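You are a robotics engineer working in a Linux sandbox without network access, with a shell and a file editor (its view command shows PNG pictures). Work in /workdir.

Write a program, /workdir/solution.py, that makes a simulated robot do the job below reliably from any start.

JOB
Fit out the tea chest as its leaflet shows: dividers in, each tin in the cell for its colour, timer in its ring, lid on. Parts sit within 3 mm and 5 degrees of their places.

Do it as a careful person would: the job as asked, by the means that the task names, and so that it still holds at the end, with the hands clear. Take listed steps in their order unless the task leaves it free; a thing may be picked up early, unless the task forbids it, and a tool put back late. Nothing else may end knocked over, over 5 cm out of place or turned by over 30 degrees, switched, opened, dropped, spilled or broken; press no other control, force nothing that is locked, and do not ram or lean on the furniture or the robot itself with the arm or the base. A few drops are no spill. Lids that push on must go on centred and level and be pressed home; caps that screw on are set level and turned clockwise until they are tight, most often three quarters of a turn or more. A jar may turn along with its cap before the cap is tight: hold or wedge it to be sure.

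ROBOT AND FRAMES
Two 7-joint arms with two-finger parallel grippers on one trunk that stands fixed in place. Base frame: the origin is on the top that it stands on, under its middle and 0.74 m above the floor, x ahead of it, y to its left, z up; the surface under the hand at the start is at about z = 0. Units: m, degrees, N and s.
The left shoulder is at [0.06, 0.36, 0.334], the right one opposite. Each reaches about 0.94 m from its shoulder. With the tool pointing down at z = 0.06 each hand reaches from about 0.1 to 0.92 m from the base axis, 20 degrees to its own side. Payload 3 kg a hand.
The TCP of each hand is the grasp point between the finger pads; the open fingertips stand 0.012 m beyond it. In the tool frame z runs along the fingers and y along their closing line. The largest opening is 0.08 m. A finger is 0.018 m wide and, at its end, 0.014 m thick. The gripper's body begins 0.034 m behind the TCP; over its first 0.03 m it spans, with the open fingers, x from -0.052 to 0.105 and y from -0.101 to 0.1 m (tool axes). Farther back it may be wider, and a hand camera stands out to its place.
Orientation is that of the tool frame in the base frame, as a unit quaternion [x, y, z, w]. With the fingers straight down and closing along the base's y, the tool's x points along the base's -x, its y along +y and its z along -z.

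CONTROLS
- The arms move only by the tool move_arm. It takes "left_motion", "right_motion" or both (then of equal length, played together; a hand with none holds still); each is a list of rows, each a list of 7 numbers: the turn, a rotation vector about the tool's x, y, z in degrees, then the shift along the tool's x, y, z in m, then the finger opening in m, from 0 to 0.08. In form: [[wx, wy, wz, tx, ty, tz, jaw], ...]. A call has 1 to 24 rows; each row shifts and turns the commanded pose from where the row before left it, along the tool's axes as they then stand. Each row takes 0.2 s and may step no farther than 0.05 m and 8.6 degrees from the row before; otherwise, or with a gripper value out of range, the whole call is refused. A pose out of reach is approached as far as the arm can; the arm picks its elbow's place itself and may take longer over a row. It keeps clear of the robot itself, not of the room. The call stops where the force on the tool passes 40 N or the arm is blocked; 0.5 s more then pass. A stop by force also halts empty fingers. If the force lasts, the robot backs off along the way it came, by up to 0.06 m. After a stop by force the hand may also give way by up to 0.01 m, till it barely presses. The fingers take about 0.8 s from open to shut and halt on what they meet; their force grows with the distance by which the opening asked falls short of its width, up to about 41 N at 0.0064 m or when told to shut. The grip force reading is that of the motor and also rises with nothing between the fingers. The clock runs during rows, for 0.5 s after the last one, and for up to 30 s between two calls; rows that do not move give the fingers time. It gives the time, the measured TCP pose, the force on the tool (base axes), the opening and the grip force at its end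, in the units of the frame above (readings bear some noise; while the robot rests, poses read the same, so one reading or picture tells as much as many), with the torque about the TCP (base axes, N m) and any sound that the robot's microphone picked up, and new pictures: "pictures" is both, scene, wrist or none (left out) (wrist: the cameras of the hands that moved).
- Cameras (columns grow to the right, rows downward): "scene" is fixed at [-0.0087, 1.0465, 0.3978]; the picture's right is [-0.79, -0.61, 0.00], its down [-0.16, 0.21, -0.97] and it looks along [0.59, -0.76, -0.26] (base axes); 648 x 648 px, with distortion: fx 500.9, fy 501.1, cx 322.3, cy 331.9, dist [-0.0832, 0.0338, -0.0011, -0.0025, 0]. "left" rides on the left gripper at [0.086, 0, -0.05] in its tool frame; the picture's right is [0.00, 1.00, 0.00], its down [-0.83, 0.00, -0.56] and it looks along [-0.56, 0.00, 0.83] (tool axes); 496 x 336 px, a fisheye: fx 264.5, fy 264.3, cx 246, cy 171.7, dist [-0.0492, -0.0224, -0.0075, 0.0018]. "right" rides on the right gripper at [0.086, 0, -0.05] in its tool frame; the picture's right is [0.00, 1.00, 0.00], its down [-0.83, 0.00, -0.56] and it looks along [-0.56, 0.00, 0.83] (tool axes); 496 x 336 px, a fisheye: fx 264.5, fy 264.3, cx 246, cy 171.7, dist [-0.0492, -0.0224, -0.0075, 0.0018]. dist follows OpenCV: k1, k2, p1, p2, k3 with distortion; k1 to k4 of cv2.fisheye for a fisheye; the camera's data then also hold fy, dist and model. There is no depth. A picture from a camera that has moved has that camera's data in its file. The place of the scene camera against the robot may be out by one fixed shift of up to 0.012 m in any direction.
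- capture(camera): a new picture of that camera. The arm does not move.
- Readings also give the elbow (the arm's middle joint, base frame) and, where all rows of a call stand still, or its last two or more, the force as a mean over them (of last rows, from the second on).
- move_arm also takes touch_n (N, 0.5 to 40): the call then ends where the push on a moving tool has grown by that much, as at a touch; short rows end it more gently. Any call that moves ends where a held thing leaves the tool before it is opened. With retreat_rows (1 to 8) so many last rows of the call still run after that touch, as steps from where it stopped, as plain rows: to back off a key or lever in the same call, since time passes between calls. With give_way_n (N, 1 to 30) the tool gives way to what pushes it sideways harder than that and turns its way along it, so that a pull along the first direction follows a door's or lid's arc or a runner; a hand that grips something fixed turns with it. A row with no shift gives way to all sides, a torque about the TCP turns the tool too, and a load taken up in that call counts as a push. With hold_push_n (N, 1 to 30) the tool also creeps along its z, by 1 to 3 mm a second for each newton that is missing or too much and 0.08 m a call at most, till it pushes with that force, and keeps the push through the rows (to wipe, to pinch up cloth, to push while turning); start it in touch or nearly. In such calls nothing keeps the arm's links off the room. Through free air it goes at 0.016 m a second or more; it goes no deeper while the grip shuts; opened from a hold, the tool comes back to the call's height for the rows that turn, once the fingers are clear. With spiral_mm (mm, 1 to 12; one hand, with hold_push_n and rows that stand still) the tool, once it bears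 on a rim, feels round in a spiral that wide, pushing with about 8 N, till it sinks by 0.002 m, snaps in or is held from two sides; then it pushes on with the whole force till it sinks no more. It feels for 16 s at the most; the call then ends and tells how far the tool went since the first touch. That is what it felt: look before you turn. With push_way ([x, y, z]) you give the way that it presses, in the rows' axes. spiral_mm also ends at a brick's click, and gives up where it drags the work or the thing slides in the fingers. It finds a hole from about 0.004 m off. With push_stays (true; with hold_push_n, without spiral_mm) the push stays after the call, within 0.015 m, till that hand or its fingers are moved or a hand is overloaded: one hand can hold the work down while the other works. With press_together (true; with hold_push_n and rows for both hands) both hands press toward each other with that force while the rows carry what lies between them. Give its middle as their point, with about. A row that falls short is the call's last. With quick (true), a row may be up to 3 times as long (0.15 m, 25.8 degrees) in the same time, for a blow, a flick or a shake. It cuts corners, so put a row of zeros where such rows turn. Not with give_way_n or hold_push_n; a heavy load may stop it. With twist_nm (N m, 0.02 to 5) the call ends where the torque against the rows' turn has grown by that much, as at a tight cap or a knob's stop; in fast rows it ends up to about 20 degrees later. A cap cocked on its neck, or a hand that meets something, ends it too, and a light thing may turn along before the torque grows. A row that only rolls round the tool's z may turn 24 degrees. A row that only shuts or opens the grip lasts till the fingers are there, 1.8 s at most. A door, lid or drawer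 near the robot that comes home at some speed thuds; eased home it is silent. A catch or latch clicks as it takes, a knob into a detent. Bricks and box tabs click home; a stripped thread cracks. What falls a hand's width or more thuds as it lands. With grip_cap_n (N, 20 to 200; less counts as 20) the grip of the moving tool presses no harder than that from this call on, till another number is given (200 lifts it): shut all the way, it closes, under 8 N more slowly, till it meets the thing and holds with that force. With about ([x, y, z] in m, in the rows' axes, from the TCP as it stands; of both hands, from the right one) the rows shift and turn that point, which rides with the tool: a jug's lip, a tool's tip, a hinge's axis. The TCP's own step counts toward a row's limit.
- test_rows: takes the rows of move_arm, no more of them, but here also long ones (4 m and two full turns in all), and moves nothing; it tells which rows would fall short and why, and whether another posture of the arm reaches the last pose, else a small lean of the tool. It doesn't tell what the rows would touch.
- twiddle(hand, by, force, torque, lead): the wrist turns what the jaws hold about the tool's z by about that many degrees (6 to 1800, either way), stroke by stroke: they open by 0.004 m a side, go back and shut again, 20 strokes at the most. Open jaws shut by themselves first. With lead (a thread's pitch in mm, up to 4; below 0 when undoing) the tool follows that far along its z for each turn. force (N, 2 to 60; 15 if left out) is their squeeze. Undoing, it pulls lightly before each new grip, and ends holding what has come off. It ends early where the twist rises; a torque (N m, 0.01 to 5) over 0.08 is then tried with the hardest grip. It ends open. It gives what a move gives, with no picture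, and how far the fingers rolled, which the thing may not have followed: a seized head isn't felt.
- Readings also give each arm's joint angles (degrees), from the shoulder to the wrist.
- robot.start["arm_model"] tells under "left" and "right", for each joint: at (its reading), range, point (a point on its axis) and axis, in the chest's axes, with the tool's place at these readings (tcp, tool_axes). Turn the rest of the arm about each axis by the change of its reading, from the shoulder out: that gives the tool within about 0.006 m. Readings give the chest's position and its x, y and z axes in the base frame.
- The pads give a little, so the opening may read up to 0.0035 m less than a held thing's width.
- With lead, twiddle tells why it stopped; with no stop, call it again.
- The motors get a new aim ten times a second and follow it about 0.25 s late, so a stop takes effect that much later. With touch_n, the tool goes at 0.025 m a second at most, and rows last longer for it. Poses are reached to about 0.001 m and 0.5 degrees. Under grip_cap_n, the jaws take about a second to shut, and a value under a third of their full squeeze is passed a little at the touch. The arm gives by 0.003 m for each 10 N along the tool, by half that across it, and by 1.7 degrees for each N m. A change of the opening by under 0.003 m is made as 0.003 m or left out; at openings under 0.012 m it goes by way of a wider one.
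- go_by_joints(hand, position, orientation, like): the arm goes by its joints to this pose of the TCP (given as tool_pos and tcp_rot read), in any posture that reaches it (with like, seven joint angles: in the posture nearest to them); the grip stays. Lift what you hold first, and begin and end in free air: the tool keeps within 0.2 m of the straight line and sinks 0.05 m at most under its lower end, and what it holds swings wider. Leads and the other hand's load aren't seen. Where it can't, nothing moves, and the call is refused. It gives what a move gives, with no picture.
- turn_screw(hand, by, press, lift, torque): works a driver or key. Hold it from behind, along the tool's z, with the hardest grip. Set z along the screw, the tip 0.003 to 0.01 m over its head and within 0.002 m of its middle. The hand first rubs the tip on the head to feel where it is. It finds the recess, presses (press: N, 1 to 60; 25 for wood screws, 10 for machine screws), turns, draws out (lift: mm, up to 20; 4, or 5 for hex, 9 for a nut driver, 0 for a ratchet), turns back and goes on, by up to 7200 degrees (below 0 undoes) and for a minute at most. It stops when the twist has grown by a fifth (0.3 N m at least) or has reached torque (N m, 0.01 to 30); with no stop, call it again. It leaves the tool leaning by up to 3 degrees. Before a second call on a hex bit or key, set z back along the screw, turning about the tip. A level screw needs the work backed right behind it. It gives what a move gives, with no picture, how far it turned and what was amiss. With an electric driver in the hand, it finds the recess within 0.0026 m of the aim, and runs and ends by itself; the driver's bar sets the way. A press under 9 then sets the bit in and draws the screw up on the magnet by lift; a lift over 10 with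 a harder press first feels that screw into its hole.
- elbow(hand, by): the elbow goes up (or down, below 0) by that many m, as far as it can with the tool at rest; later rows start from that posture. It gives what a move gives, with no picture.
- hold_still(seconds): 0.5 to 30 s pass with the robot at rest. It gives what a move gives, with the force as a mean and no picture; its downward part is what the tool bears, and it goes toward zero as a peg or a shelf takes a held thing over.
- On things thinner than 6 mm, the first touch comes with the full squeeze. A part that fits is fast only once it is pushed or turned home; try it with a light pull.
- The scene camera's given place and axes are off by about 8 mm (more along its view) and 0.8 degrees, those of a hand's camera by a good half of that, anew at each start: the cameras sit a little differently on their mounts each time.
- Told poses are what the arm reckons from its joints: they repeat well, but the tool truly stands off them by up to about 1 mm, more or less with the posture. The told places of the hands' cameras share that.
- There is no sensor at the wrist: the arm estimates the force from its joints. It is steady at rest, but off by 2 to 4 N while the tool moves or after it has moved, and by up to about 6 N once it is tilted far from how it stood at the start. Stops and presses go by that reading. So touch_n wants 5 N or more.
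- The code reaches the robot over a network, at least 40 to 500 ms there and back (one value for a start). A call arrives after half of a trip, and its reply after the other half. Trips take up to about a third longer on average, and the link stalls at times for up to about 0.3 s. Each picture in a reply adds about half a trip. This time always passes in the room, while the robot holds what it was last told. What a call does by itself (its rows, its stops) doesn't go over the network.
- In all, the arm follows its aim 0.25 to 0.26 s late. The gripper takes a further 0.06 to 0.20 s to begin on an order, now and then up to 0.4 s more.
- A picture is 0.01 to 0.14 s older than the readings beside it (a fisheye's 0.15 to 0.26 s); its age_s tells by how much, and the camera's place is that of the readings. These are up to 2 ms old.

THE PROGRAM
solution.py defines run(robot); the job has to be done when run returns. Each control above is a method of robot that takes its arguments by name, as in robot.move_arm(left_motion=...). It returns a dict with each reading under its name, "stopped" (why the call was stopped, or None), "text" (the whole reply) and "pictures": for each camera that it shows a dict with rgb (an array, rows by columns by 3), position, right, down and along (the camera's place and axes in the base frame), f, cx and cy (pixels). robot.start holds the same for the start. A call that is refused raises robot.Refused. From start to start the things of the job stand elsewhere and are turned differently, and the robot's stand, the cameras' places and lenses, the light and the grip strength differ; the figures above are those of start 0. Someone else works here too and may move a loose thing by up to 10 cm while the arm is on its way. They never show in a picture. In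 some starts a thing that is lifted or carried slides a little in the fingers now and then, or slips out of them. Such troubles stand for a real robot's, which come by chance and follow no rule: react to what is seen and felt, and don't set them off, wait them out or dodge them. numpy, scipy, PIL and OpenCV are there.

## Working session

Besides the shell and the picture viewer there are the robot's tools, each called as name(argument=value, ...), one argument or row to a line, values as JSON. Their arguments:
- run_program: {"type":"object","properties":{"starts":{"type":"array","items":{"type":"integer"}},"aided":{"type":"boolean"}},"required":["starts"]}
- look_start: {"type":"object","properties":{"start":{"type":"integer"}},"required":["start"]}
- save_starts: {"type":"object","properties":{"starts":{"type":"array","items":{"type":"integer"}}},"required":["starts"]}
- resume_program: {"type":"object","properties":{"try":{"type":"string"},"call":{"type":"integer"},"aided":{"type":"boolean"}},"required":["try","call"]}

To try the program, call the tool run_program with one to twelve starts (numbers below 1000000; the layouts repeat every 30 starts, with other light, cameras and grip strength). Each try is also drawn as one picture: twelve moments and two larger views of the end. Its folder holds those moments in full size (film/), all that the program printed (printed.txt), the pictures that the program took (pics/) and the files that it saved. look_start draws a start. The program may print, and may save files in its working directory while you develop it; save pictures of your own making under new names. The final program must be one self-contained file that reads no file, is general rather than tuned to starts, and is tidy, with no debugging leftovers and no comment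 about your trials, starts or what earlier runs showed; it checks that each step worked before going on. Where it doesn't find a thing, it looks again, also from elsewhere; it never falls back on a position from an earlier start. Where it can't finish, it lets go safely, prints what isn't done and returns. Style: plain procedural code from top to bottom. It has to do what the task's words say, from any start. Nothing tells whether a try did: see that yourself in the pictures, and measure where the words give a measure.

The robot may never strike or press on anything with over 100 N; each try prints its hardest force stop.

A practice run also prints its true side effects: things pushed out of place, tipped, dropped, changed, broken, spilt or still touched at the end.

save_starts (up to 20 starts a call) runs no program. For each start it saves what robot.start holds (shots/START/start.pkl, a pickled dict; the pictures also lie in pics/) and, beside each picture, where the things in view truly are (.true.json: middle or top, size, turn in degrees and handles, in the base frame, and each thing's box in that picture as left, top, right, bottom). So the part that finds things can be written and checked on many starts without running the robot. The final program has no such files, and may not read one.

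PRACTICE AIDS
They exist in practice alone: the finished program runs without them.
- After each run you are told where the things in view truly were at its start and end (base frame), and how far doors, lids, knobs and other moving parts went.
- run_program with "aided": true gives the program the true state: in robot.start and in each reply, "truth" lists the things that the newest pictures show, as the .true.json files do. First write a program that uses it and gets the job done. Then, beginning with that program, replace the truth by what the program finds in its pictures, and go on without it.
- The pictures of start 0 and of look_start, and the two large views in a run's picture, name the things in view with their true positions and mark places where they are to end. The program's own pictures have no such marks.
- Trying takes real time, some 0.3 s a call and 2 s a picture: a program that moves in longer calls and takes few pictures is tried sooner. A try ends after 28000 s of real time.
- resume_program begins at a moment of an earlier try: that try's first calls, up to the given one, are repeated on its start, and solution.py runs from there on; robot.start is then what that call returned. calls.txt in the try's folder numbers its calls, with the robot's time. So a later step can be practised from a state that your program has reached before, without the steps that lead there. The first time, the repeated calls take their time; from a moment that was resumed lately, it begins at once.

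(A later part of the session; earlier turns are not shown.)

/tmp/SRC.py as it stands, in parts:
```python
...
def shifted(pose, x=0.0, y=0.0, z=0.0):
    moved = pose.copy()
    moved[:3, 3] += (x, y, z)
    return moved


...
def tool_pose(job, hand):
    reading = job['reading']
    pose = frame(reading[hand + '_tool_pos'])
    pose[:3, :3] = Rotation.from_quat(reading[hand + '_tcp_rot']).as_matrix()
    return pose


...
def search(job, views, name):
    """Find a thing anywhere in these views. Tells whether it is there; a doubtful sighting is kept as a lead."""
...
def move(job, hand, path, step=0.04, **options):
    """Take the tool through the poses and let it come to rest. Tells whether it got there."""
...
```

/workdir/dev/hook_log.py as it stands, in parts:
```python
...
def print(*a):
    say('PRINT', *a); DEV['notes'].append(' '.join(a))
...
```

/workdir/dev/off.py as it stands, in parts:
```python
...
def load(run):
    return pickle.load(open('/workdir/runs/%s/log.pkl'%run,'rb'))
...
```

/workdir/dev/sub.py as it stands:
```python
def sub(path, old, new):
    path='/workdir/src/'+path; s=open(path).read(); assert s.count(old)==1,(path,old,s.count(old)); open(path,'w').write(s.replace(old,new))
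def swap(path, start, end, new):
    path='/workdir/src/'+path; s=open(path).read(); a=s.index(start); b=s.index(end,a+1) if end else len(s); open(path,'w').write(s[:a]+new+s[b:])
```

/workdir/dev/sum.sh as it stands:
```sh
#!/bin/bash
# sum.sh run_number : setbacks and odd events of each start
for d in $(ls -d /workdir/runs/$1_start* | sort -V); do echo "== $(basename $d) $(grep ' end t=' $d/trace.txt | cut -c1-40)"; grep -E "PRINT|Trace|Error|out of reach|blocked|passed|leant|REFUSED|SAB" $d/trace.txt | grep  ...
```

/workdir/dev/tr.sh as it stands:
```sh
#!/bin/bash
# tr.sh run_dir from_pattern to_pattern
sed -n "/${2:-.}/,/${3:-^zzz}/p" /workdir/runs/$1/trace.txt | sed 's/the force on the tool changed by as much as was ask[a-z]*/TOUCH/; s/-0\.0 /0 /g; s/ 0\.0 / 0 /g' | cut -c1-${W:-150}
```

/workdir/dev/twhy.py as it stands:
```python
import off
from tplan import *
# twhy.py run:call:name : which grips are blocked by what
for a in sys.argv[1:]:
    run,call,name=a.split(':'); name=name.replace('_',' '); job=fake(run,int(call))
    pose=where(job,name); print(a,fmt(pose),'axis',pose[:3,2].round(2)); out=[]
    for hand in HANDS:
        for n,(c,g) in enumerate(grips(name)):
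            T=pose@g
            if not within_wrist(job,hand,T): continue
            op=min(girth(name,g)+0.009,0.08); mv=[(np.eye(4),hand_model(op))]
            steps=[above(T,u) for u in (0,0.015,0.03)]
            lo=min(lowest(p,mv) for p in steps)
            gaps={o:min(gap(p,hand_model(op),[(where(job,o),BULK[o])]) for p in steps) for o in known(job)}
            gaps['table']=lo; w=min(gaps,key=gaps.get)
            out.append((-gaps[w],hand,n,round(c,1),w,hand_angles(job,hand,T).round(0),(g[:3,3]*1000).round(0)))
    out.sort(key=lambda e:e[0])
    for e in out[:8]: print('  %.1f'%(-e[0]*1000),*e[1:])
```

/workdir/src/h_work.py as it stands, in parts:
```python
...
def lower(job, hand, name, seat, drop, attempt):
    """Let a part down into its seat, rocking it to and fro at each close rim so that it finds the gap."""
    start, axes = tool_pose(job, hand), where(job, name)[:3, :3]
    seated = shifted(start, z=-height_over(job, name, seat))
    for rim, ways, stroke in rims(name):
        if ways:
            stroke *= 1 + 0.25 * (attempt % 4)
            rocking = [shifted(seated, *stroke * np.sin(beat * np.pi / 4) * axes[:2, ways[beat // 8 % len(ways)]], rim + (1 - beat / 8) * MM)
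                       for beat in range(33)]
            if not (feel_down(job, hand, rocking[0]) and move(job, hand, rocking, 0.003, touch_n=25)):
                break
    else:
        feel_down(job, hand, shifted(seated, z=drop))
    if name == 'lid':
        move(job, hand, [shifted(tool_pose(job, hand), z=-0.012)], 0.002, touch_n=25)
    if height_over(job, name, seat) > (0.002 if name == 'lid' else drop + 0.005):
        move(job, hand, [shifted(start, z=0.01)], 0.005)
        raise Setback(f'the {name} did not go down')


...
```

run_program(
  starts=[64,65,66,67,68,69,70,71,72,73],
  aided=true,
)

```text
start 64: the program ran to its end; ended at 1307 s after 659 calls; force stops 0; side effects: none; picture: runs/024_start64/film.png
truly, at the start (base frame, m): tea chest middle [0.4, 0.063, 0.031], turned -89.0 degrees; short divider middle [0.32, -0.247, 0.029], turned 12.0 degrees; red tea tin middle [0.407, 0.417, 0.041], turned 103.0 degrees; green tea tin middle [0.326, 0.459, 0.041], turned -175.0 degrees; blue tea tin middle [0.446, 0.324, 0.041], turned -78.0 degrees; yellow tea tin middle [0.251, 0.388, 0.041], turned 100.0 degrees; black tea tin middle [0.34, 0.369, 0.041], turned -75.0 degrees; orange tea tin middle [0.262, 0.285, 0.041], turned -78.0 degrees; sand timer middle [0.319, -0.37, 0.039], turned -78.0 degrees; tea chest lid middle [0.43, -0.256, 0.034], turned -78.0 degrees; tea chest leaflet middle [0.595, 0.034, 0.133], turned -90.0 degrees; parts tray middle [0.345, 0.365, 0.007], turned -78.0 degrees; filter hopper middle [0.93, 0.04, 0.313], turned 40.0 degrees; filter jug lid middle [0.93, 0.04, 0.393], turned 40.0 degrees; water filter jug middle [0.946, 0.054, 0.225], turned 40.0 degrees; coffee bean jar lid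 middle [0.92, 0.2, 0.256], turned 180.0 degrees
truly, at the end (base frame, m): tea chest middle [0.401, 0.063, 0.031], turned -89.0 degrees; long divider middle [0.4, 0.087, 0.035], turned -89.0 degrees; short divider middle [0.399, 0.116, 0.035], turned 91.0 degrees; red tea tin middle [0.428, 0.148, 0.047], turned 1.0 degrees; green tea tin middle [0.431, 0.087, 0.047], turned -179.0 degrees; yellow tea tin middle [0.369, 0.146, 0.047], turned 1.0 degrees; black tea tin middle [0.37, 0.087, 0.047], turned -179.0 degrees; sand timer middle [0.403, -0.038, 0.045], turned 14.0 degrees; tea chest lid middle [0.4, 0.087, 0.084], turned -89.0 degrees
4 setbacks; ['The chest is fitted out.']

start 65: the program ran to its end; ended at 1809 s after 628 calls; force stops 0; side effects: none; picture: runs/024_start65/film.png
truly, at the start (base frame, m): tea chest middle [0.355, -0.034, 0.031], turned -87.0 degrees; long divider middle [0.235, -0.409, 0.029], turned -76.0 degrees; short divider middle [0.274, -0.356, 0.029], turned 14.0 degrees; short divider middle [0.322, -0.343, 0.029], turned 14.0 degrees; red tea tin middle [0.447, 0.383, 0.041], turned -172.0 degrees; green tea tin middle [0.348, 0.313, 0.041], turned -78.0 degrees; blue tea tin middle [0.491, 0.269, 0.041], turned 107.0 degrees; yellow tea tin middle [0.224, 0.317, 0.041], turned -147.0 degrees; black tea tin middle [0.368, 0.219, 0.041], turned -78.0 degrees; orange tea tin middle [0.276, 0.199, 0.041], turned -78.0 degrees; sand timer middle [0.325, -0.466, 0.039], turned -76.0 degrees; tea chest lid middle [0.433, -0.348, 0.034], turned -76.0 degrees; tea chest leaflet middle [0.587, -0.054, 0.133], turned -88.0 degrees; parts tray middle [0.359, 0.279, 0.007], turned -78.0 degrees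; filter hopper middle [0.93, -0.06, 0.313], turned 40.0 degrees; water filter jug middle [0.946, -0.046, 0.225], turned 40.0 degrees
truly, at the end (base frame, m): tea chest middle [0.354, -0.034, 0.031], turned -87.0 degrees; long divider middle [0.353, -0.01, 0.035], turned 94.0 degrees; short divider middle [0.351, 0.02, 0.035], turned 94.0 degrees; short divider middle [0.354, -0.04, 0.035], turned 93.0 degrees; red tea tin middle [0.38, 0.052, 0.047], turned 93.0 degrees; green tea tin middle [0.384, -0.009, 0.047], turned 94.0 degrees; blue tea tin middle [0.387, -0.068, 0.047], turned 3.0 degrees; yellow tea tin middle [0.319, 0.047, 0.047], turned 94.0 degrees; black tea tin middle [0.42, 0.118, 0.03], turned -101.0 degrees; orange tea tin middle [0.261, 0.206, 0.041], turned -85.0 degrees; sand timer middle [0.325, -0.466, 0.039], turned -76.0 degrees; tea chest lid middle [0.433, -0.348, 0.034], turned -76.0 degrees
11 setbacks; ['Not done: black tin, orange tin, timer, lid']

start 66: the program ran to its end; ended at 1816 s after 1472 calls; force stops 3, the hardest at 48 N; side effects: none; picture: runs/024_start66/film.png
truly, at the start (base frame, m): tea chest middle [0.295, 0.05, 0.031], turned -90.0 degrees; long divider middle [0.216, -0.304, 0.029], turned -79.0 degrees; short divider middle [0.257, -0.253, 0.029], turned 11.0 degrees; short divider middle [0.306, -0.243, 0.029], turned 11.0 degrees; red tea tin middle [0.434, 0.49, 0.045], turned -137.0 degrees; green tea tin middle [0.356, 0.407, 0.041], turned -75.0 degrees; blue tea tin middle [0.472, 0.339, 0.041], turned -75.0 degrees; yellow tea tin middle [0.259, 0.406, 0.041], turned 84.0 degrees; black tea tin middle [0.406, 0.301, 0.041], turned 57.0 degrees; orange tea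 tin middle [0.291, 0.29, 0.041], turned -75.0 degrees; sand timer middle [0.303, -0.366, 0.039], turned -79.0 degrees; tea chest lid middle [0.416, -0.253, 0.034], turned -79.0 degrees; tea chest leaflet middle [0.584, 0.034, 0.133], turned -90.0 degrees; parts tray middle [0.369, 0.375, 0.007], turned -75.0 degrees; instant coffee jar lid middle [0.92, 0.32, 0.256], turned 180.0 degrees; instant coffee jar middle [0.92, 0.32, 0.19], turned 180.0 degrees
truly, at the end (base frame, m): tea chest middle [0.294, 0.05, 0.031], turned -89.0 degrees; long divider middle [0.294, 0.074, 0.035], turned -89.0 degrees; short divider middle [0.294, 0.044, 0.035], turned 91.0 degrees; short divider middle [0.294, 0.104, 0.035], turned 90.0 degrees; red tea tin middle [0.323, 0.134, 0.047], turned -180.0 degrees; green tea tin middle [0.325, 0.075, 0.047], turned -180.0 degrees; blue tea tin middle [0.324, 0.014, 0.047], turned 180.0 degrees; yellow tea tin middle [0.263, 0.134, 0.047], turned 0.0 degrees; black tea tin middle [0.263, 0.074, 0.047], turned 1.0 degrees; orange tea tin middle [0.265, 0.014, 0.047], turned -179.0 degrees; sand timer middle [0.239, -0.267, 0.017], turned -84.0 degrees; tea chest lid middle [0.417, -0.253, 0.034], turned -79.0 degrees
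21 setbacks; ['Not done: timer, lid']

start 67: the program ran to its end; ended at 1895 s after 873 calls; force stops 0; side effects: none; picture: runs/024_start67/film.png
truly, at the start (base frame, m): tea chest middle [0.295, -0.05, 0.031], turned -90.0 degrees; long divider middle [0.233, -0.41, 0.029], turned -77.0 degrees; short divider middle [0.272, -0.358, 0.029], turned 13.0 degrees; short divider middle [0.321, -0.347, 0.029], turned 13.0 degrees; red tea tin middle [0.414, 0.388, 0.045], turned 52.0 degrees; green tea tin middle [0.361, 0.278, 0.041], turned -82.0 degrees; blue tea tin middle [0.441, 0.297, 0.041], turned 4.0 degrees; yellow tea tin middle [0.269, 0.277, 0.041], turned -88.0 degrees; black tea tin middle [0.371, 0.192, 0.041], turned -41.0 degrees; orange tea tin middle [0.266, 0.195, 0.041], turned -76.0 degrees; sand timer middle [0.399, -0.487, 0.039], turned 159.0 degrees; tea chest lid middle [0.431, -0.353, 0.034], turned -77.0 degrees; tea chest leaflet middle [0.591, -0.061, 0.133], turned -89.0 degrees; filter hopper middle [0.93, -0.06, 0.313], turned 40.0 degrees; parts tray middle [0.348, 0.276, 0.007], turned -77.0 degrees; filter jug lid middle [0.93, -0.06, 0.393], turned 40.0 degrees
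truly, at the end (base frame, m): tea chest middle [0.295, -0.05, 0.031], turned -90.0 degrees; long divider middle [0.296, -0.026, 0.035], turned 90.0 degrees; short divider middle [0.295, -0.057, 0.035], turned 90.0 degrees; short divider middle [0.296, 0.004, 0.035], turned 90.0 degrees; red tea tin middle [0.326, 0.035, 0.047], turned 0.0 degrees; green tea tin middle [0.325, -0.026, 0.047], turned 180.0 degrees; blue tea tin middle [0.326, -0.086, 0.047], turned 90.0 degrees; yellow tea tin middle [0.265, 0.034, 0.047], turned -180.0 degrees; black tea tin middle [0.265, -0.026, 0.047], turned -90.0 degrees; orange tea tin middle [0.267, -0.086, 0.047], turned -180.0 degrees; sand timer middle [0.424, -0.189, 0.013], turned -180.0 degrees; tea chest lid middle [0.431, -0.354, 0.034], turned -77.0 degrees
12 setbacks; ['Not done: timer, lid']

start 68: the program ran to its end; ended at 1390 s after 687 calls; force stops 0; side effects: none; picture: runs/024_start68/film.png
truly, at the start (base frame, m): tea chest middle [0.363, 0.05, 0.031], turned -87.0 degrees; long divider middle [0.223, -0.31, 0.029], turned -77.0 degrees; short divider middle [0.262, -0.258, 0.029], turned 13.0 degrees; short divider middle [0.311, -0.248, 0.029], turned 13.0 degrees; red tea tin middle [0.445, 0.441, 0.041], turned 13.0 degrees; green tea tin middle [0.323, 0.421, 0.041], turned 163.0 degrees; blue tea tin middle [0.446, 0.324, 0.041], turned -78.0 degrees; yellow tea tin middle [0.232, 0.396, 0.041], turned -87.0 degrees; black tea tin middle [0.354, 0.305, 0.041], turned -78.0 degrees; orange tea tin middle [0.262, 0.285, 0.041], turned -78.0 degrees; sand timer middle [0.311, -0.371, 0.039], turned -77.0 degrees; tea chest lid middle [0.422, -0.256, 0.034], turned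 -77.0 degrees; tea chest leaflet middle [0.585, 0.035, 0.133], turned -89.0 degrees; parts tray middle [0.345, 0.365, 0.007], turned -78.0 degrees; filter hopper middle [0.93, 0.04, 0.313], turned 40.0 degrees; filter jug lid middle [0.93, 0.04, 0.393], turned 40.0 degrees
truly, at the end (base frame, m): tea chest middle [0.363, 0.05, 0.031], turned -87.0 degrees; sand timer middle [0.369, -0.05, 0.045], turned 1.0 degrees; tea chest lid middle [0.362, 0.074, 0.084], turned -87.0 degrees
6 setbacks; ['The chest is fitted out.']

start 69: the program ran to its end; ended at 1824 s after 917 calls; force stops 1, the hardest at 107 N; side effects: none; picture: runs/024_start69/film.png
truly, at the start (base frame, m): tea chest middle [0.343, 0.144, 0.031], turned -94.0 degrees; long divider middle [0.211, -0.216, 0.029], turned -78.0 degrees; short divider middle [0.252, -0.165, 0.029], turned 12.0 degrees; short divider middle [0.301, -0.155, 0.029], turned 12.0 degrees; red tea tin middle [0.441, 0.596, 0.041], turned 106.0 degrees; green tea tin middle [0.328, 0.552, 0.041], turned -174.0 degrees; blue tea tin middle [0.495, 0.473, 0.041], turned -93.0 degrees; yellow tea tin middle [0.262, 0.488, 0.041], turned -77.0 degrees; black tea tin middle [0.376, 0.416, 0.041], turned -77.0 degrees; orange tea tin middle [0.284, 0.394, 0.041], turned -77.0 degrees; sand timer middle [0.373, -0.301, 0.039], turned -91.0 degrees; tea chest lid middle [0.411, -0.164, 0.034], turned -78.0 degrees; tea chest leaflet middle [0.579, 0.123, 0.133], turned -90.0 degrees; parts tray middle [0.366, 0.476, 0.007], turned -77.0 degrees; parts tray middle [0.337, -0.19, 0.01], turned -78.0 degrees
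truly, at the end (base frame, m): tea chest middle [0.343, 0.144, 0.031], turned -94.0 degrees; sand timer middle [0.336, 0.045, 0.045], turned -28.0 degrees; tea chest lid middle [0.345, 0.168, 0.084], turned -94.0 degrees
13 setbacks; ['The chest is fitted out.']

start 70: the program ran to its end; ended at 1618 s after 750 calls; force stops 0; side effects: none; picture: runs/024_start70/film.png
truly, at the start (base frame, m): tea chest middle [0.316, 0.142, 0.031], turned -91.0 degrees; long divider middle [0.23, -0.239, 0.029], turned -73.0 degrees; short divider middle [0.265, -0.185, 0.029], turned 17.0 degrees; short divider middle [0.313, -0.17, 0.029], turned 17.0 degrees; red tea tin middle [0.379, 0.54, 0.041], turned -21.0 degrees; green tea tin middle [0.289, 0.503, 0.041], turned -156.0 degrees; blue tea tin middle [0.475, 0.441, 0.045], turned 155.0 degrees; yellow tea tin middle [0.207, 0.508, 0.045], turned -47.0 degrees; black tea tin middle [0.407, 0.424, 0.041], turned 105.0 degrees; orange tea tin middle [0.262, 0.385, 0.041], turned -78.0 degrees; sand timer middle [0.322, -0.293, 0.039], turned -73.0 degrees; tea chest lid middle [0.424, -0.169, 0.034], turned -73.0 degrees; tea chest leaflet middle [0.563, 0.133, 0.133], turned -85.0 degrees; parts tray middle [0.345, 0.465, 0.007], turned -78.0 degrees; parts tray middle [0.352, -0.202, 0.01], turned -73.0 degrees; filter hopper middle [0.93, 0.14, 0.313], turned 40.0 degrees
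truly, at the end (base frame, m): tea chest middle [0.316, 0.142, 0.031], turned -90.0 degrees; long divider middle [0.317, 0.166, 0.035], turned -90.0 degrees; short divider middle [0.317, 0.196, 0.035], turned 89.0 degrees; red tea tin middle [0.347, 0.226, 0.047], turned 179.0 degrees; green tea tin middle [0.347, 0.166, 0.047], turned 91.0 degrees; yellow tea tin middle [0.287, 0.226, 0.047], turned -91.0 degrees; black tea tin middle [0.286, 0.167, 0.047], turned 89.0 degrees; sand timer middle [0.315, 0.041, 0.045], turned -11.0 degrees; tea chest lid middle [0.317, 0.166, 0.084], turned -90.0 degrees
7 setbacks; ['The chest is fitted out.']

start 71: the program ran to its end; ended at 1449 s after 651 calls; force stops 0; side effects: none; picture: runs/024_start71/film.png
truly, at the start (base frame, m): tea chest middle [0.295, 0.15, 0.031], turned -90.0 degrees; long divider middle [0.218, -0.206, 0.029], turned -76.0 degrees; short divider middle [0.257, -0.153, 0.029], turned 14.0 degrees; short divider middle [0.305, -0.141, 0.029], turned 14.0 degrees; red tea tin middle [0.436, 0.557, 0.041], turned 28.0 degrees; green tea tin middle [0.304, 0.513, 0.041], turned -99.0 degrees; blue tea tin middle [0.445, 0.425, 0.041], turned -78.0 degrees; yellow tea tin middle [0.22, 0.45, 0.041], turned -97.0 degrees; black tea tin middle [0.371, 0.44, 0.041], turned 78.0 degrees; orange tea tin middle [0.261, 0.385, 0.041], turned -78.0 degrees; sand timer middle [0.308, -0.264, 0.039], turned -76.0 degrees; tea chest lid middle [0.416, -0.146, 0.034], turned -76.0 degrees; tea chest leaflet middle [0.57, 0.149, 0.133], turned -88.0 degrees; parts tray middle [0.344, 0.466, 0.007], turned -78.0 degrees; filter hopper middle [0.93, 0.14, 0.313], turned 40.0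 degrees; filter jug lid middle [0.93, 0.14, 0.393], turned 40.0 degrees
truly, at the end (base frame, m): tea chest middle [0.295, 0.15, 0.031], turned -90.0 degrees; long divider middle [0.295, 0.174, 0.035], turned -90.0 degrees; short divider middle [0.296, 0.144, 0.035], turned 90.0 degrees; short divider middle [0.296, 0.204, 0.035], turned 90.0 degrees; red tea tin middle [0.325, 0.234, 0.047], turned 0.0 degrees; green tea tin middle [0.325, 0.174, 0.047], turned -179.0 degrees; blue tea tin middle [0.325, 0.114, 0.047], turned 180.0 degrees; yellow tea tin middle [0.266, 0.235, 0.047], turned 180.0 degrees; black tea tin middle [0.264, 0.174, 0.047], turned 0.0 degrees; orange tea tin middle [0.446, 0.256, 0.027], turned -7.0 degrees; sand timer middle [0.308, -0.264, 0.039], turned -76.0 degrees; tea chest lid middle [0.416, -0.146, 0.034], turned -76.0 degrees
13 setbacks; ['Not done: orange tin, timer, lid']

start 72: the program ran to its end; ended at 1695 s after 837 calls; force stops 1, the hardest at 40 N; side effects: none; picture: runs/024_start72/film.png
truly, at the start (base frame, m): tea chest middle [0.341, 0.15, 0.031], turned -81.0 degrees; long divider middle [0.212, -0.203, 0.029], turned -78.0 degrees; short divider middle [0.253, -0.152, 0.029], turned 12.0 degrees; short divider middle [0.302, -0.142, 0.029], turned 12.0 degrees; red tea tin middle [0.426, 0.518, 0.041], turned -78.0 degrees; green tea tin middle [0.334, 0.498, 0.041], turned -78.0 degrees; blue tea tin middle [0.446, 0.424, 0.041], turned -78.0 degrees; yellow tea tin middle [0.209, 0.505, 0.045], turned -136.0 degrees; black tea tin middle [0.354, 0.405, 0.041], turned -78.0 degrees; orange tea tin middle [0.262, 0.385, 0.041], turned -78.0 degrees; sand timer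 middle [0.325, -0.299, 0.039], turned 19.0 degrees; tea chest lid middle [0.412, -0.152, 0.034], turned -78.0 degrees; tea chest leaflet middle [0.58, 0.135, 0.133], turned -90.0 degrees; parts tray middle [0.345, 0.465, 0.007], turned -78.0 degrees; filter hopper middle [0.93, 0.14, 0.313], turned 40.0 degrees; filter jug lid middle [0.93, 0.14, 0.393], turned 40.0 degrees
truly, at the end (base frame, m): tea chest middle [0.342, 0.152, 0.031], turned -81.0 degrees; long divider middle [0.339, 0.175, 0.035], turned -81.0 degrees; short divider middle [0.344, 0.145, 0.035], turned 99.0 degrees; short divider middle [0.335, 0.204, 0.035], turned 99.0 degrees; red tea tin middle [0.359, 0.24, 0.047], turned -171.0 degrees; green tea tin middle [0.368, 0.18, 0.047], turned -171.0 degrees; blue tea tin middle [0.378, 0.12, 0.047], turned -81.0 degrees; yellow tea tin middle [0.301, 0.23, 0.047], turned 97.0 degrees; black tea tin middle [0.309, 0.17, 0.047], turned -171.0 degrees; orange tea tin middle [0.317, 0.111, 0.047], turned -171.0 degrees; sand timer middle [0.322, -0.005, 0.013], turned 136.0 degrees; tea chest lid middle [0.413, -0.153, 0.034], turned -79.0 degrees
12 setbacks; ['Not done: timer, lid']

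start 73: the program ran to its end; ended at 1944 s after 852 calls; force stops 0; side effects: none; picture: runs/024_start73/film.png
truly, at the start (base frame, m): tea chest middle [0.295, -0.05, 0.031], turned -90.0 degrees; long divider middle [0.228, -0.423, 0.029], turned -76.0 degrees; short divider middle [0.266, -0.371, 0.029], turned 14.0 degrees; short divider middle [0.315, -0.358, 0.029], turned 14.0 degrees; red tea tin middle [0.432, 0.328, 0.041], turned -77.0 degrees; green tea tin middle [0.341, 0.306, 0.041], turned -77.0 degrees; blue tea tin middle [0.455, 0.235, 0.041], turned -77.0 degrees; yellow tea tin middle [0.233, 0.32, 0.041], turned -154.0 degrees; black tea tin middle [0.376, 0.201, 0.041], turned -84.0 degrees; orange tea tin middle [0.272, 0.191, 0.041], turned -77.0 degrees; sand timer middle [0.318, -0.481, 0.039], turned -76.0 degrees; tea chest lid middle [0.425, -0.364, 0.034], turned -76.0 degrees; tea chest leaflet middle [0.581, -0.07, 0.133], turned -88.0 degrees; parts tray middle [0.353, 0.273, 0.007], turned -77.0 degrees; filter jug lid middle [0.93, -0.06, 0.393], turned 40.0 degrees; filter hopper middle [0.93, -0.06, 0.313], turned 40.0 degrees
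truly, at the end (base frame, m): tea chest middle [0.295, -0.05, 0.031], turned -90.0 degrees; long divider middle [0.295, -0.026, 0.035], turned 90.0 degrees; short divider middle [0.295, 0.004, 0.035], turned 90.0 degrees; short divider middle [0.295, -0.056, 0.035], turned 90.0 degrees; red tea tin middle [0.324, 0.034, 0.047], turned -179.0 degrees; green tea tin middle [0.325, -0.025, 0.047], turned -180.0 degrees; blue tea tin middle [0.325, -0.087, 0.047], turned -180.0 degrees; yellow tea tin middle [0.265, 0.035, 0.047], turned -180.0 degrees; black tea tin middle [0.264, -0.026, 0.047], turned -180.0 degrees; orange tea tin middle [0.264, -0.086, 0.047], turned -90.0 degrees; sand timer middle [0.301, -0.185, 0.026], turned 15.0 degrees; tea chest lid middle [0.425, -0.364, 0.034], turned -76.0 degrees
5 setbacks; ['Not done: timer, lid']
```

```bash
cd /workdir; N=24 W=150 dev/sum.sh 024 | grep -v "dropped on purpose"
```

```text
== 024_start64 659  end t=1307 real 2390
277  SAB green tin 9 26 (-266.5 -40.5 130.9 | 77.1 7.4 -30.1)
415  SAB yellow tin 12 29 (-227.9 4.5 131.5 | 88.2 -25.3 -19.4)
540  SAB timer 4 27 (456.6 -51.3 98.1 | 89.0 1.0 0.5)
597  SAB lid 4 23 (312.6 19.8 103.4 | -170.3 0.1 0.3)
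== 024_start65 628  end t=1809 real 4159
329  PRINT green tin: the green tin is not where it was
355  SAB green tin 15 27 (-152.7 10.1 130.7 | 34.3 15.5 24.8)
501  SAB black tin 7 19 (-191.6 -16.3 130.7 | 105.2 21.5 23.2)
515  PRINT black tin: there is no way to take hold of the black tin
628  PRINT Not done: black tin, orange tin, timer, lid
== 024_start66 1472  end t=1816 real 3364
138  PRINT first short divider: the first short divider slipped out of the fingers
197  PRINT first short divider: the first short divider did not go down
408  SAB blue tin 8 25 (-228.9 145.6 132.8 | 164.0 -29.6 10.0)
423  PRINT blue tin: the hand did not get to the blue tin
586  !! left None {'left hand out of reach, approached as far as the arm can': "row 10 (row 10: the arm would meet the robot's body; short by 0.004 m 
586  SAB yellow tin 5 27 (-341.5 25.1 120.8 | 76.9 -22.1 7.3)
703  SAB timer 14 29 (245.2 27.9 99.8 | 148.9 0.2 0.0)
768  PRINT timer: the hand did not get down to the timer
887  !! right  the force on the tool passed its limit at 42 N (the reading  [0.4, -2.6, 3.1] [0.2107, -0.27, 0.0352] 0.0436
888  PRINT timer: the hand did not get down to the timer
1095  !! right  the force on the tool passed its limit at 48 N (the reading  [-0.2, -1.4, 2.0] [0.2724, -0.262, 0.029] 0.044
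1096  PRINT timer: the hand did not get down to the timer
1466  !! right  the force on the tool passed its limit at 40 N (the reading  [0.6, -1.6, 2.9] [0.2102, -0.2698, 0.0353] 0.044
1467  PRINT timer: the hand did not get down to the timer
1472  PRINT Not done: timer, lid
== 024_start67 873  end t=1895 real 3446
303  SAB blue tin 10 25 (-221.8 115.3 133.3 | 57.8 9.3 30.1)
481  SAB orange tin 13 21 (-16.7 -59.4 129.9 | -171.3 -22.3 20.5)
596  !! left None {'left hand out of reach, approached as far as the arm can': "row 6 (row 6: the arm would meet the robot's body; short by 0.003 m an
599  !! left None {'left hand out of reach, approached as far as the arm can': "row 3 (row 3: the arm would meet the robot's body; short by 0.008 m an
638  SAB timer 13 25 (217.2 46.1 100.8 | 154.4 0.1 -0.4)
669  PRINT timer: the hand did not get down to the timer
690  PRINT timer: the timer is not where it was
720  PRINT timer: the hand did not get down to the timer
738  PRINT timer: the timer is not where it was
794  PRINT timer: the hand did not get down to the timer
813  PRINT timer: the timer is not where it was
846  PRINT timer: the hand did not get down to the timer
868  PRINT timer: the timer is not where it was
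873  PRINT Not done: timer, lid
== 024_start68 687  end t=1390 real 2775
279  SAB green tin 6 25 (-392.5 16.8 132.7 | 69.4 20.4 23.7)
342  PRINT blue tin: the blue tin did not go down
402  PRINT black tin: the black tin is not where it was
464  SAB orange tin 15 28 (-216.2 -86.9 100.2 | 99.0 -0.2 0.2)
527  SAB timer 9 27 (351.8 -23.6 98.5 | 113.4 0.1 0.2)
589  SAB lid 17 23 (-0.2 0.7 100.7 | -180.0 -0.1 -0.3)
== 024_start69 917  end t=1824 real 3922
135  PRINT long divider: the long divider did not go down
317  SAB green tin 14 37 (-239.5 38.3 129.4 | 35.6 -25.4 15.5)
335  PRINT green tin: the hand did not get to the green tin
375  PRINT green tin: the green tin is not where it was
396  PRINT green tin: the hand did not get to the green tin
579  SAB orange tin 16 30 (-82.0 28.9 130.5 | 40.2 2.0 28.8)
683  SAB timer 18 25 (124.6 -0.2 101.0 | -164.8 0.4 0.3)
746  PRINT timer: the timer did not go down
805  SAB lid 14 23 (26.4 8.3 101.5 | -178.8 0.5 0.4)
902  !! left  the force on the tool passed its limit at 107 N (the readin  [-0.8, -0.1, -0.5] [0.3453, 0.1675, 0.1059] 0.0276
== 024_start70 750  end t=1618 real 3203
381  SAB black tin 10 27 (-170.4 31.0 132.1 | 71.4 29.2 -12.8)
400  PRINT black tin: the black tin is not where it was
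460  SAB orange tin 24 29 (35.3 -5.3 129.3 | -8.5 25.0 15.7)
521  SAB timer 19 24 (123.8 -0.7 99.4 | 179.8 0.1 0.3)
584  !! left None {'left hand out of reach, approached as far as the arm can': 'row 23 (row 23: joint 5, 6 at its end (1 is at the shoulder); short by
592  PRINT timer: the timer is not seen well in the fingers
659  SAB lid 7 23 (222.3 73.7 101.2 | -168.7 0.3 -0.3)
682  PRINT lid: the lid slipped out of the fingers
== 024_start71 651  end t=1448 real 2526
311  SAB blue tin 15 25 (-65.8 67.7 131.5 | 112.8 -14.7 27.8)
475  SAB orange tin 14 28 (-93.4 54.0 128.4 | 45.6 18.0 21.0)
490  PRINT orange tin: there is no way to take hold of the orange tin
651  PRINT Not done: orange tin, timer, lid
== 024_start72 837  end t=1695 real 3056
311  SAB blue tin 9 25 (-121.4 140.3 132.1 | 156.0 10.2 -29.9)
374  PRINT blue tin: there is no way to the seat of the blue tin with this grip
508  SAB black tin 13 24 (-117.9 24.3 131.1 | 36.1 18.7 25.3)
596  SAB timer 19 26 (124.0 -1.0 100.6 | -179.8 -0.2 -0.2)
632  PRINT timer: the hand did not get down to the timer
832  !! right  the force on the tool passed its limit at 40 N (the reading  [-0.4, 1.9, 0.1] [0.3006, -0.027, 0.0249] 0.0437
833  PRINT timer: the hand did not get down to the timer
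837  PRINT Not done: timer, lid
== 024_start73 852  end t=1943 real 3560
280  SAB green tin 21 26 (-1.2 67.3 131.5 | 83.4 -30.8 4.2)
372  SAB yellow tin 6 25 (-304.2 -17.5 127.5 | 131.9 23.3 -10.6)
424  REFUSED go_by_joints it found no way there; nothing moved
554  SAB timer 19 25 (124.8 0.6 99.7 | 179.9 0.1 -0.2)
706  PRINT timer: the timer is not to be found
852  PRINT Not done: timer, lid
```

```bash
cd /workdir; dev/tr.sh 024_start69 'SAB lid' | grep -v agreement | tail -48; dev/tr.sh 024_start65 'SAB black' | grep -v agreement | head -14;  dev/tr.sh 024_start71 'SAB orange' | grep -v agreement | head -14; cd dev; python twhy.py 024_start65:511:black_tin 024_start71:486:orange_tin
```

```text
805  SAB lid 14 23 (26.4 8.3 101.5 | -178.8 0.5 0.4)
805  PRINT lid: dropped on purpose
805 > lid 1 t=1489 real 2582
809  joints right took 3.4 s [-140.0, -12.0, -4.9, 130.8, -0.9, 61.1, -59.5]
810  joints left took 3.3 s [-59.8, -12.0, -0.1, 130.8, -0.3, 61.1, -59.9]
819  search [813, 816, 819] lid 0.22 NO
828  search [822, 825, 828] lid 0.23 NO
837  search [831, 834, 837] lid 0.24 NO
847  search [841, 844, 847] lid 0.34 NO
851  travel FAILED left (622.9 -59.4 297.1 | 150.0 -56.0 -180.0)
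854  travel FAILED left (567.2 -27.2 315.3 | 150.0 -44.0 -180.0)
857  travel FAILED left (642.2 -70.6 352.8 | 150.0 -56.0 -180.0)
860  travel FAILED left (576.0 -32.3 374.5 | 150.0 -44.0 -180.0)
863  search [851, 863] lid 0.80 (369.2 98.0 53.1 | 79.1 -12.0 29.5)
863  - pick_up
867  joints left took 2.2 s [-58.7, -11.7, -1.3, 130.6, -0.1, 61.2, -59.9]
869  plan_grasp left #2 cramp 0 s0 [-40.  41.  -5.] open 0.046
873  fit [873] lid 0.83 d(-0.1 -0.1 0.2 | 0 0.1 0.1)
875  fit [875] lid 0.88 d(0.3 0.5 0.3 | 0 0.2 0.1)
877  set_jaw 0.0272
879  - line_up
883  joints right took 4.0 s [-59.4, -11.7, -0.7, 130.6, -0.1, 61.3, -59.7]
891  joints right took 3.1 s [-140.5, -11.9, -4.4, 130.6, -0.9, 61.4, -59.2]
891  watch 887 (0.1 -0.7 -1.0 | -0.1 0.1 0.0)
891  fit [882, 887] chest 0.76 d(-0.2 0 0 | -0.1 -0.1 -0.0)
891  fit [882, 887] lid 0.85 d(0.4 -0.2 0.7 | -0.1 -0.2 0.4)
897  settle (-0.1 0 65.5 | -179.9 0 0.0)
897  - lower
902  !! left  the force on the tool passed its limit at 107 N (the readin  [-0.8, -0.1, -0.5] [0.3453, 0.1675, 0.1059] 0.0276
902  move short left by (-1.0 0.2 -7.9 | 0.3 -0.3 0.5) (2.0 2.1 50.8 | 179.9 0.4 -0.1)
902  lower (2.0 2.1 50.8 | 179.9 0.4 -0.1) F [-0.8, -0.1, -0.5]
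904  - check
913  fit [907, 910, 913] chest 0.88 d(1.5 0.2 0.2 | 0.2 -0.1 -0.0)
913  fit [907, 910, 913] lid 0.79 d(0 -0.3 0.7 | -0.1 0.1 -0.2)
917  joints right took 3.1 s [-59.4, -11.8, -0.5, 130.6, -0.1, 61.2, -59.8]
917  PRINT The chest is fitted out.
917  end t=1824 real 3922
501  SAB black tin 7 19 (-191.6 -16.3 130.7 | 105.2 21.5 23.2)
501  PRINT black tin: dropped on purpose
501 > black tin 1 t=1041 real 1571
510  fit [504, 507, 510] orange tin 0.33 d(8.3 2.7 0.1 | -5.7 0 -0.0)
510  REFIT [504, 507, 510] orange tin 0.97 d(0.3 10.5 0.1 | -0.6 0 -0.0)
510  search [504, 507, 510] black tin 0.78 (384.8 125.3 41.8 | 79.0 0 109.8)
510  - pick_up
514  joints left took 25.1 s [-140.5, -11.8, -4.4, 130.6, -1.3, 61.3, -59.2]
515  joints right took 3.3 s [-59.3, -11.8, -0.6, 130.8, -0.3, 61.0, -59.8]
515  PRINT black tin: there is no way to take hold of the black tin
515 > black tin 2 t=1122 real 1825
516  joints right took 9.2 s [-140.3, -11.9, -4.5, 130.7, -1.0, 61.2, -59.1]
517  joints left took 3.4 s [-59.3, -12.0, -0.7, 131.0, -0.1, 60.8, -60.1]
526  fit [520, 523, 526] orange tin 0.91 d(-0.3 0.1 0.2 | -0.6 0 -0.0)
475  SAB orange tin 14 28 (-93.4 54.0 128.4 | 45.6 18.0 21.0)
475  PRINT orange tin: dropped on purpose
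475 > orange tin 1 t=839 real 1325
484  search [478, 481, 484] orange tin 0.92 (443.9 219.5 26.4 | 174.0 0.2 89.7)
484  - pick_up
488  joints left took 1.7 s [-58.5, -11.8, -1.5, 130.7, -0.2, 61.2, -59.9]
489  joints left took 17.2 s [-140.1, -11.9, -4.8, 130.8, -1.0, 61.0, -59.1]
490  joints right took 3.2 s [-62.7, -11.9, 2.6, 130.7, 0.6, 61.3, -60.5]
490  PRINT orange tin: there is no way to take hold of the orange tin
490 > orange tin 2 t=884 real 1394
491  joints right took 6.9 s [-140.1, -11.8, -4.7, 130.5, -1.2, 61.3, -59.4]
492  joints left took 3.8 s [-59.3, -11.7, -0.8, 130.5, -0.1, 61.3, -59.9]
501  search [495, 498, 501] orange tin 0.92 (443.0 219.5 26.3 | 173.6 0.2 89.5)
501  - pick_up
024_start65:511:black_tin (384.8 125.3 41.8 | 79.0 -0.0 109.8) axis [ 0.92 -0.18 -0.34]
  -4.0 left 535 14.0 chest [-11.  20.   0.] [ 0. 29. 40.]
  -4.0 right 535 14.0 chest [-11.  20.   0.] [ 0. 29. 40.]
  -4.1 left 318 8.5 red tin [-191.   10.   -0.] [ 0. 16.  5.]
  -4.1 left 319 8.5 red tin [-11. -10.   0.] [ 0. 16.  5.]
  -4.1 right 318 8.5 red tin [169.  10.  -0.] [ 0. 16.  5.]
  -4.1 right 319 8.5 red tin [-11. -10.   0.] [ 0. 16.  5.]
  -4.2 left 503 13.8 chest [-11.   5.   0.] [ 0. 28.  6.]
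  -4.2 right 503 13.8 chest [-11.   5.   0.] [ 0. 28.  6.]
024_start71:486:orange_tin (443.9 219.5 26.4 | 174.0 0.2 89.7) axis [0.1  0.99 0.01]
  -0.1 left 637 16 red tin [-6. -0.  0.] [ 0. 23. 37.]
  -0.1 right 637 16 red tin [-6. -0.  0.] [ 0. 23. 37.]
  -1.2 left 589 10 red tin [-6. -0.  0.] [ 0.  8. 36.]
  -1.2 right 589 10 red tin [-6. -0.  0.] [ 0.  8. 36.]
  -1.3 left 632 16 chest [-186.   30.   -0.] [12. 20. 37.]
  -1.3 right 632 16 chest [174.  30.  -0.] [12. 20. 37.]
  -1.3 left 584 10 chest [-186.   30.   -0.] [ 4.  7. 36.]
  -1.3 right 584 10 chest [174.  30.  -0.] [ 4.  7. 36.]
```

```bash
cd /workdir; cat > dev/tpress.py <<'E'
import pickle,re,sys,glob
for d in sorted(sum((glob.glob('/workdir/runs/%s_start*'%r) for r in sys.argv[1:]),[])):
    L=open(d+'/trace.txt').read().split('\n'); k=[i for i,l in enumerate(L) if re.search('> lid',l)]
    if not k: continue
    T=L[k[-1]:]; a=[int(l.split()[0]) for l in T if '- lower' in l]; b=[int(l.split()[0]) for l in T if ' lower (' in l]
    if not b: continue
    log=pickle.load(open(d+'/log.pkl','rb'))
    print(d[-11:],' | '.join('%.1f F%.0f'%(e[4][2]*1000,e[6][2]) for e in log if e[0]=='call' and a[-1]<=e[1]<=b[-1]), [re.sub(' +',' ',l)[4:60] for l in T if '!!' in l and 'TOUCH' not in l], [l for l in T if ' lower (' in l][-1][10:40])
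E
python dev/tpress.py 021 024; grep -n "limit" runs/024_start69/calls.txt | head; sed -n '898,906p' runs/024_start69/calls.txt | cut -c1-250
```

```text
021_start43 119.5 F0 | 115.7 F-0 | 114.1 F-3 | 112.8 F-1 | 108.0 F2 | 107.0 F-1 ['!! right the force on the tool passed its limit at 40 N ']  (0.3 -0.5 53.2 | 179.8 0.2 0.
021_start44 120.4 F-1 | 117.9 F-1 | 115.3 F-3 | 114.3 F-2 | 109.4 F-2 | 106.4 F-2 []  (-0.9 1.1 51.1 | 180.0 0.1 -0
021_start45 120.9 F-1 | 117.1 F-1 | 116.0 F-0 | 114.4 F-2 | 109.3 F-1 | 108.9 F-0 []  (0.8 -0.3 53.5 | -179.8 0.0 0
021_start46 121.2 F-1 | 118.0 F-3 | 115.7 F-3 | 114.7 F-3 | 109.5 F-2 | 105.7 F-3 ['!! right the force on the tool passed its limit at 43 N ']  (0.1 1.3 50.0 | -180.0 0.2 -0
021_start47 120.9 F-0 | 119.0 F-1 | 116.4 F-2 | 115.2 F-1 | 110.3 F0 | 110.1 F1 []  (0.3 0.2 53.9 | 179.9 0.1 -0.
021_start49 121.5 F0 | 118.1 F0 | 116.5 F-2 | 115.0 F-1 | 110.6 F1 | 105.9 F21 []  (-0.2 0.8 49.8 | -180.0 0.0 0
021_start52 122.5 F-2 | 119.6 F-2 | 117.4 F-1 | 116.7 F-2 | 111.4 F1 | 111.3 F-1 []  (0.9 0.5 54.1 | -179.8 0.4 0.
024_start64 120.8 F-3 | 118.1 F-3 | 116.4 F-2 | 114.9 F-1 | 110.0 F1 | 109.7 F2 []  (-0.7 -0.4 54.2 | 179.9 0.0 0
024_start68 121.8 F0 | 117.8 F-1 | 115.4 F-0 | 114.3 F-1 | 110.5 F2 | 106.4 F0 []  (-0.6 0.8 50.5 | 0.1 0.1 0.2)
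024_start69 120.6 F-0 | 116.8 F0 | 114.4 F-1 | 112.8 F-2 | 110.3 F1 | 105.9 F-0 ['!! left the force on the tool passed its limit at 107 N ']  (2.0 2.1 50.8 | 179.9 0.4 -0.
024_start70 125.0 F0 | 122.0 F-1 | 120.2 F-1 | 118.7 F-0 | 114.3 F0 | 110.4 F20 []  (-0.4 1.1 50.5 | 0.1 -0.1 -0.
898 1787.1 s move_arm
899 1792.5 s move_arm
900 1795.2 s move_arm
901 1796.6 s move_arm
902 1798.2 s move_arm
903 1799.8 s move_arm
904 1801.5 s move_arm
905 1801.6 s test_rows
906 1805.3 s move_arm
```

```bash
cd /workdir; python - <<'E'
import sys; sys.path.insert(0,'dev')
from sub import *
sub('h_work.py',"move(job, hand, [shifted(tool_pose(job, hand), z=-0.012)], 0.002, touch_n=25)","move(job, hand, [shifted(seated, z=-0.004)], 0.0005, touch_n=18)")
E
for s in 66 67 72; do echo == $s; dev/tr.sh 024_start$s 'SAB timer' | grep -v "agreement\|joints\|\] lid\|divider" | head -22; done
```

```text
== 66
703  SAB timer 14 29 (245.2 27.9 99.8 | 148.9 0.2 0.0)
703  PRINT timer: dropped on purpose
703 > timer 1 t=1154 real 1850
712  search [706, 709, 712] timer 0.87 (203.4 -269.9 15.8 | 95.3 0 89.9)
712  - pick_up
760  plan_grasp right #277 cramp 43 s0 [ 5. 30.  0.] open 0.044
764  fit [764] timer 0.79 d(0 0.3 0.2 | 0 0.4 -0.1)
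766  fit [766] timer 1.00 d(-0.1 0 0.1 | 0 -1.2 0.0)
767  !! right  TOUCH; the commanded pose now lies on the row's line, as fa  [1.3, -1.6, 2.6] [0.2097, -0.27, 0.0349] 0.0436
767  move short right by (7.7 -0.5 -12.3 | -0.9 0 -0.0) 
768  PRINT timer: the hand did not get down to the timer
768 > timer 2 t=1200 real 1956
771  travel FAILED right (80.4 -225.1 291.9 | 160.0 -10.0 180.0)
774  travel FAILED right (140.1 -246.8 312.8 | 160.0 -22.0 180.0)
777  travel FAILED right (57.3 -216.7 346.6 | 160.0 -10.0 180.0)
780  travel FAILED right (128.2 -242.5 371.4 | 160.0 -22.0 180.0)
786  travel FAILED right (180.9 -399.2 291.9 | -100.0 -10.0 180.0)
789  travel FAILED right (191.9 -336.6 312.8 | -100.0 -22.0 180.0)
792  search [783, 792] timer 0.86 (204.2 -270.6 15.1 | 99.1 -44.7 84.1)
792  - pick_up
797  plan_grasp right #751 cramp 0 s3 [ 5. 26. -0.] open 0.044
801  fit [801] timer 0.51 d(-0.2 -0.9 0.4 | 0.1 0.5 0.6)
== 67
638  SAB timer 13 25 (217.2 46.1 100.8 | 154.4 0.1 -0.4)
638  PRINT timer: dropped on purpose
638 > timer 1 t=1198 real 1848
647  search [641, 644, 647] timer 0.81 (423.7 -153.8 13.5 | 0.3 0 90.1)
647  - pick_up
661  plan_grasp right #1668 cramp 0 s0 [ 0. -0.  0.] open 0.080
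665  fit [665] timer 0.59 d(0.8 -0.6 0 | 0 0.4 0.1)
667  fit [667] timer 0.57 d(0.1 -0.4 -0.2 | 0 0 0.0)
668  !! right  TOUCH; the commanded pose now lies on the row's line, as fa  [0.6, -1.3, 0.0] [0.425, -0.1887, 0.0255] 0.0796
668  move short right by (-0.1 -0.1 -5.1 | 0.3 0 0.2) 
669  PRINT timer: the hand did not get down to the timer
669 > timer 2 t=1255 real 1967
678  search [672, 675, 678] timer 0.80 (425.5 -224.3 9.7 | -178.9 0.3 87.1)
678  - pick_up
684  plan_grasp right #1717 cramp 0 s0 [ 1. -0.  3.] open 0.080
688  fit [688] timer 0.63 d(-1.1 -0.1 0.9 | 0 0.7 0.0)
690  fit [690] timer 0.49 d(-0.6 0.2 -0.7 | 0.1 1.1 -0.0)
690  PRINT timer: the timer is not where it was
690 > timer 3 t=1324 real 2175
699  search [693, 696, 699] timer 0.85 (423.9 -154.1 12.1 | -179.4 43.8 -89.5)
699  - pick_up
712  plan_grasp right #1638 cramp 0 s6 [ 0.  1. -0.] open 0.080
== 72
596  SAB timer 19 26 (124.0 -1.0 100.6 | -179.8 -0.2 -0.2)
596  PRINT timer: dropped on purpose
596 > timer 1 t=1006 real 1529
611  search [605, 608, 611] timer 0.77 (297.9 -31.4 12.2 | 138.1 -44.8 88.2)
611  - pick_up
624  plan_grasp right #367 cramp 0 s4 [47. -1. -0.] open 0.044
628  fit [628] timer 0.69 d(0.5 -0.7 0.4 | 0 -0.5 -0.4)
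630  fit [630] timer 0.72 d(0.0 0.3 0.4 | 0 -0.2 -0.1)
631  !! right  TOUCH; the commanded pose now lies on the row's line, as fa  [0.6, 1.1, -0.8] [0.3014, -0.0281, 0.0255] 0.0437
631  move short right by (-0.2 -0.9 -8.1 | -0.1 0.2 -0.1) 
632  PRINT timer: the hand did not get down to the timer
632 > timer 2 t=1101 real 1684
641  search [635, 638, 641] timer 0.81 (346.8 20.0 11.2 | -43.7 -18.9 88.9)
641  - pick_up
651  plan_grasp left #1523 cramp 0 s2 [-134.   -1.    4.] open 0.044
655  fit [655] timer 0.62 d(1.1 -0.4 1.3 | 0 0 0.0)
657  fit [657] timer 0.56 d(0 0.3 0 | 0 -0.1 -0.0)
658  !! left  TOUCH; the commanded pose now lies on the row's line, as fa  [0.5, 0.0, 1.5] [0.3007, -0.0276, 0.0235] 0.044
658  move short left by (0.8 -0.3 -1.9 | -0.2 -0.1 -0.0) 
659  PRINT timer: the hand did not get down to the timer
659 > timer 3 t=1184 real 1816
668  search [662, 665, 668] timer 0.73 (298.0 -31.3 13.0 | 135.7 0 91.3)
```

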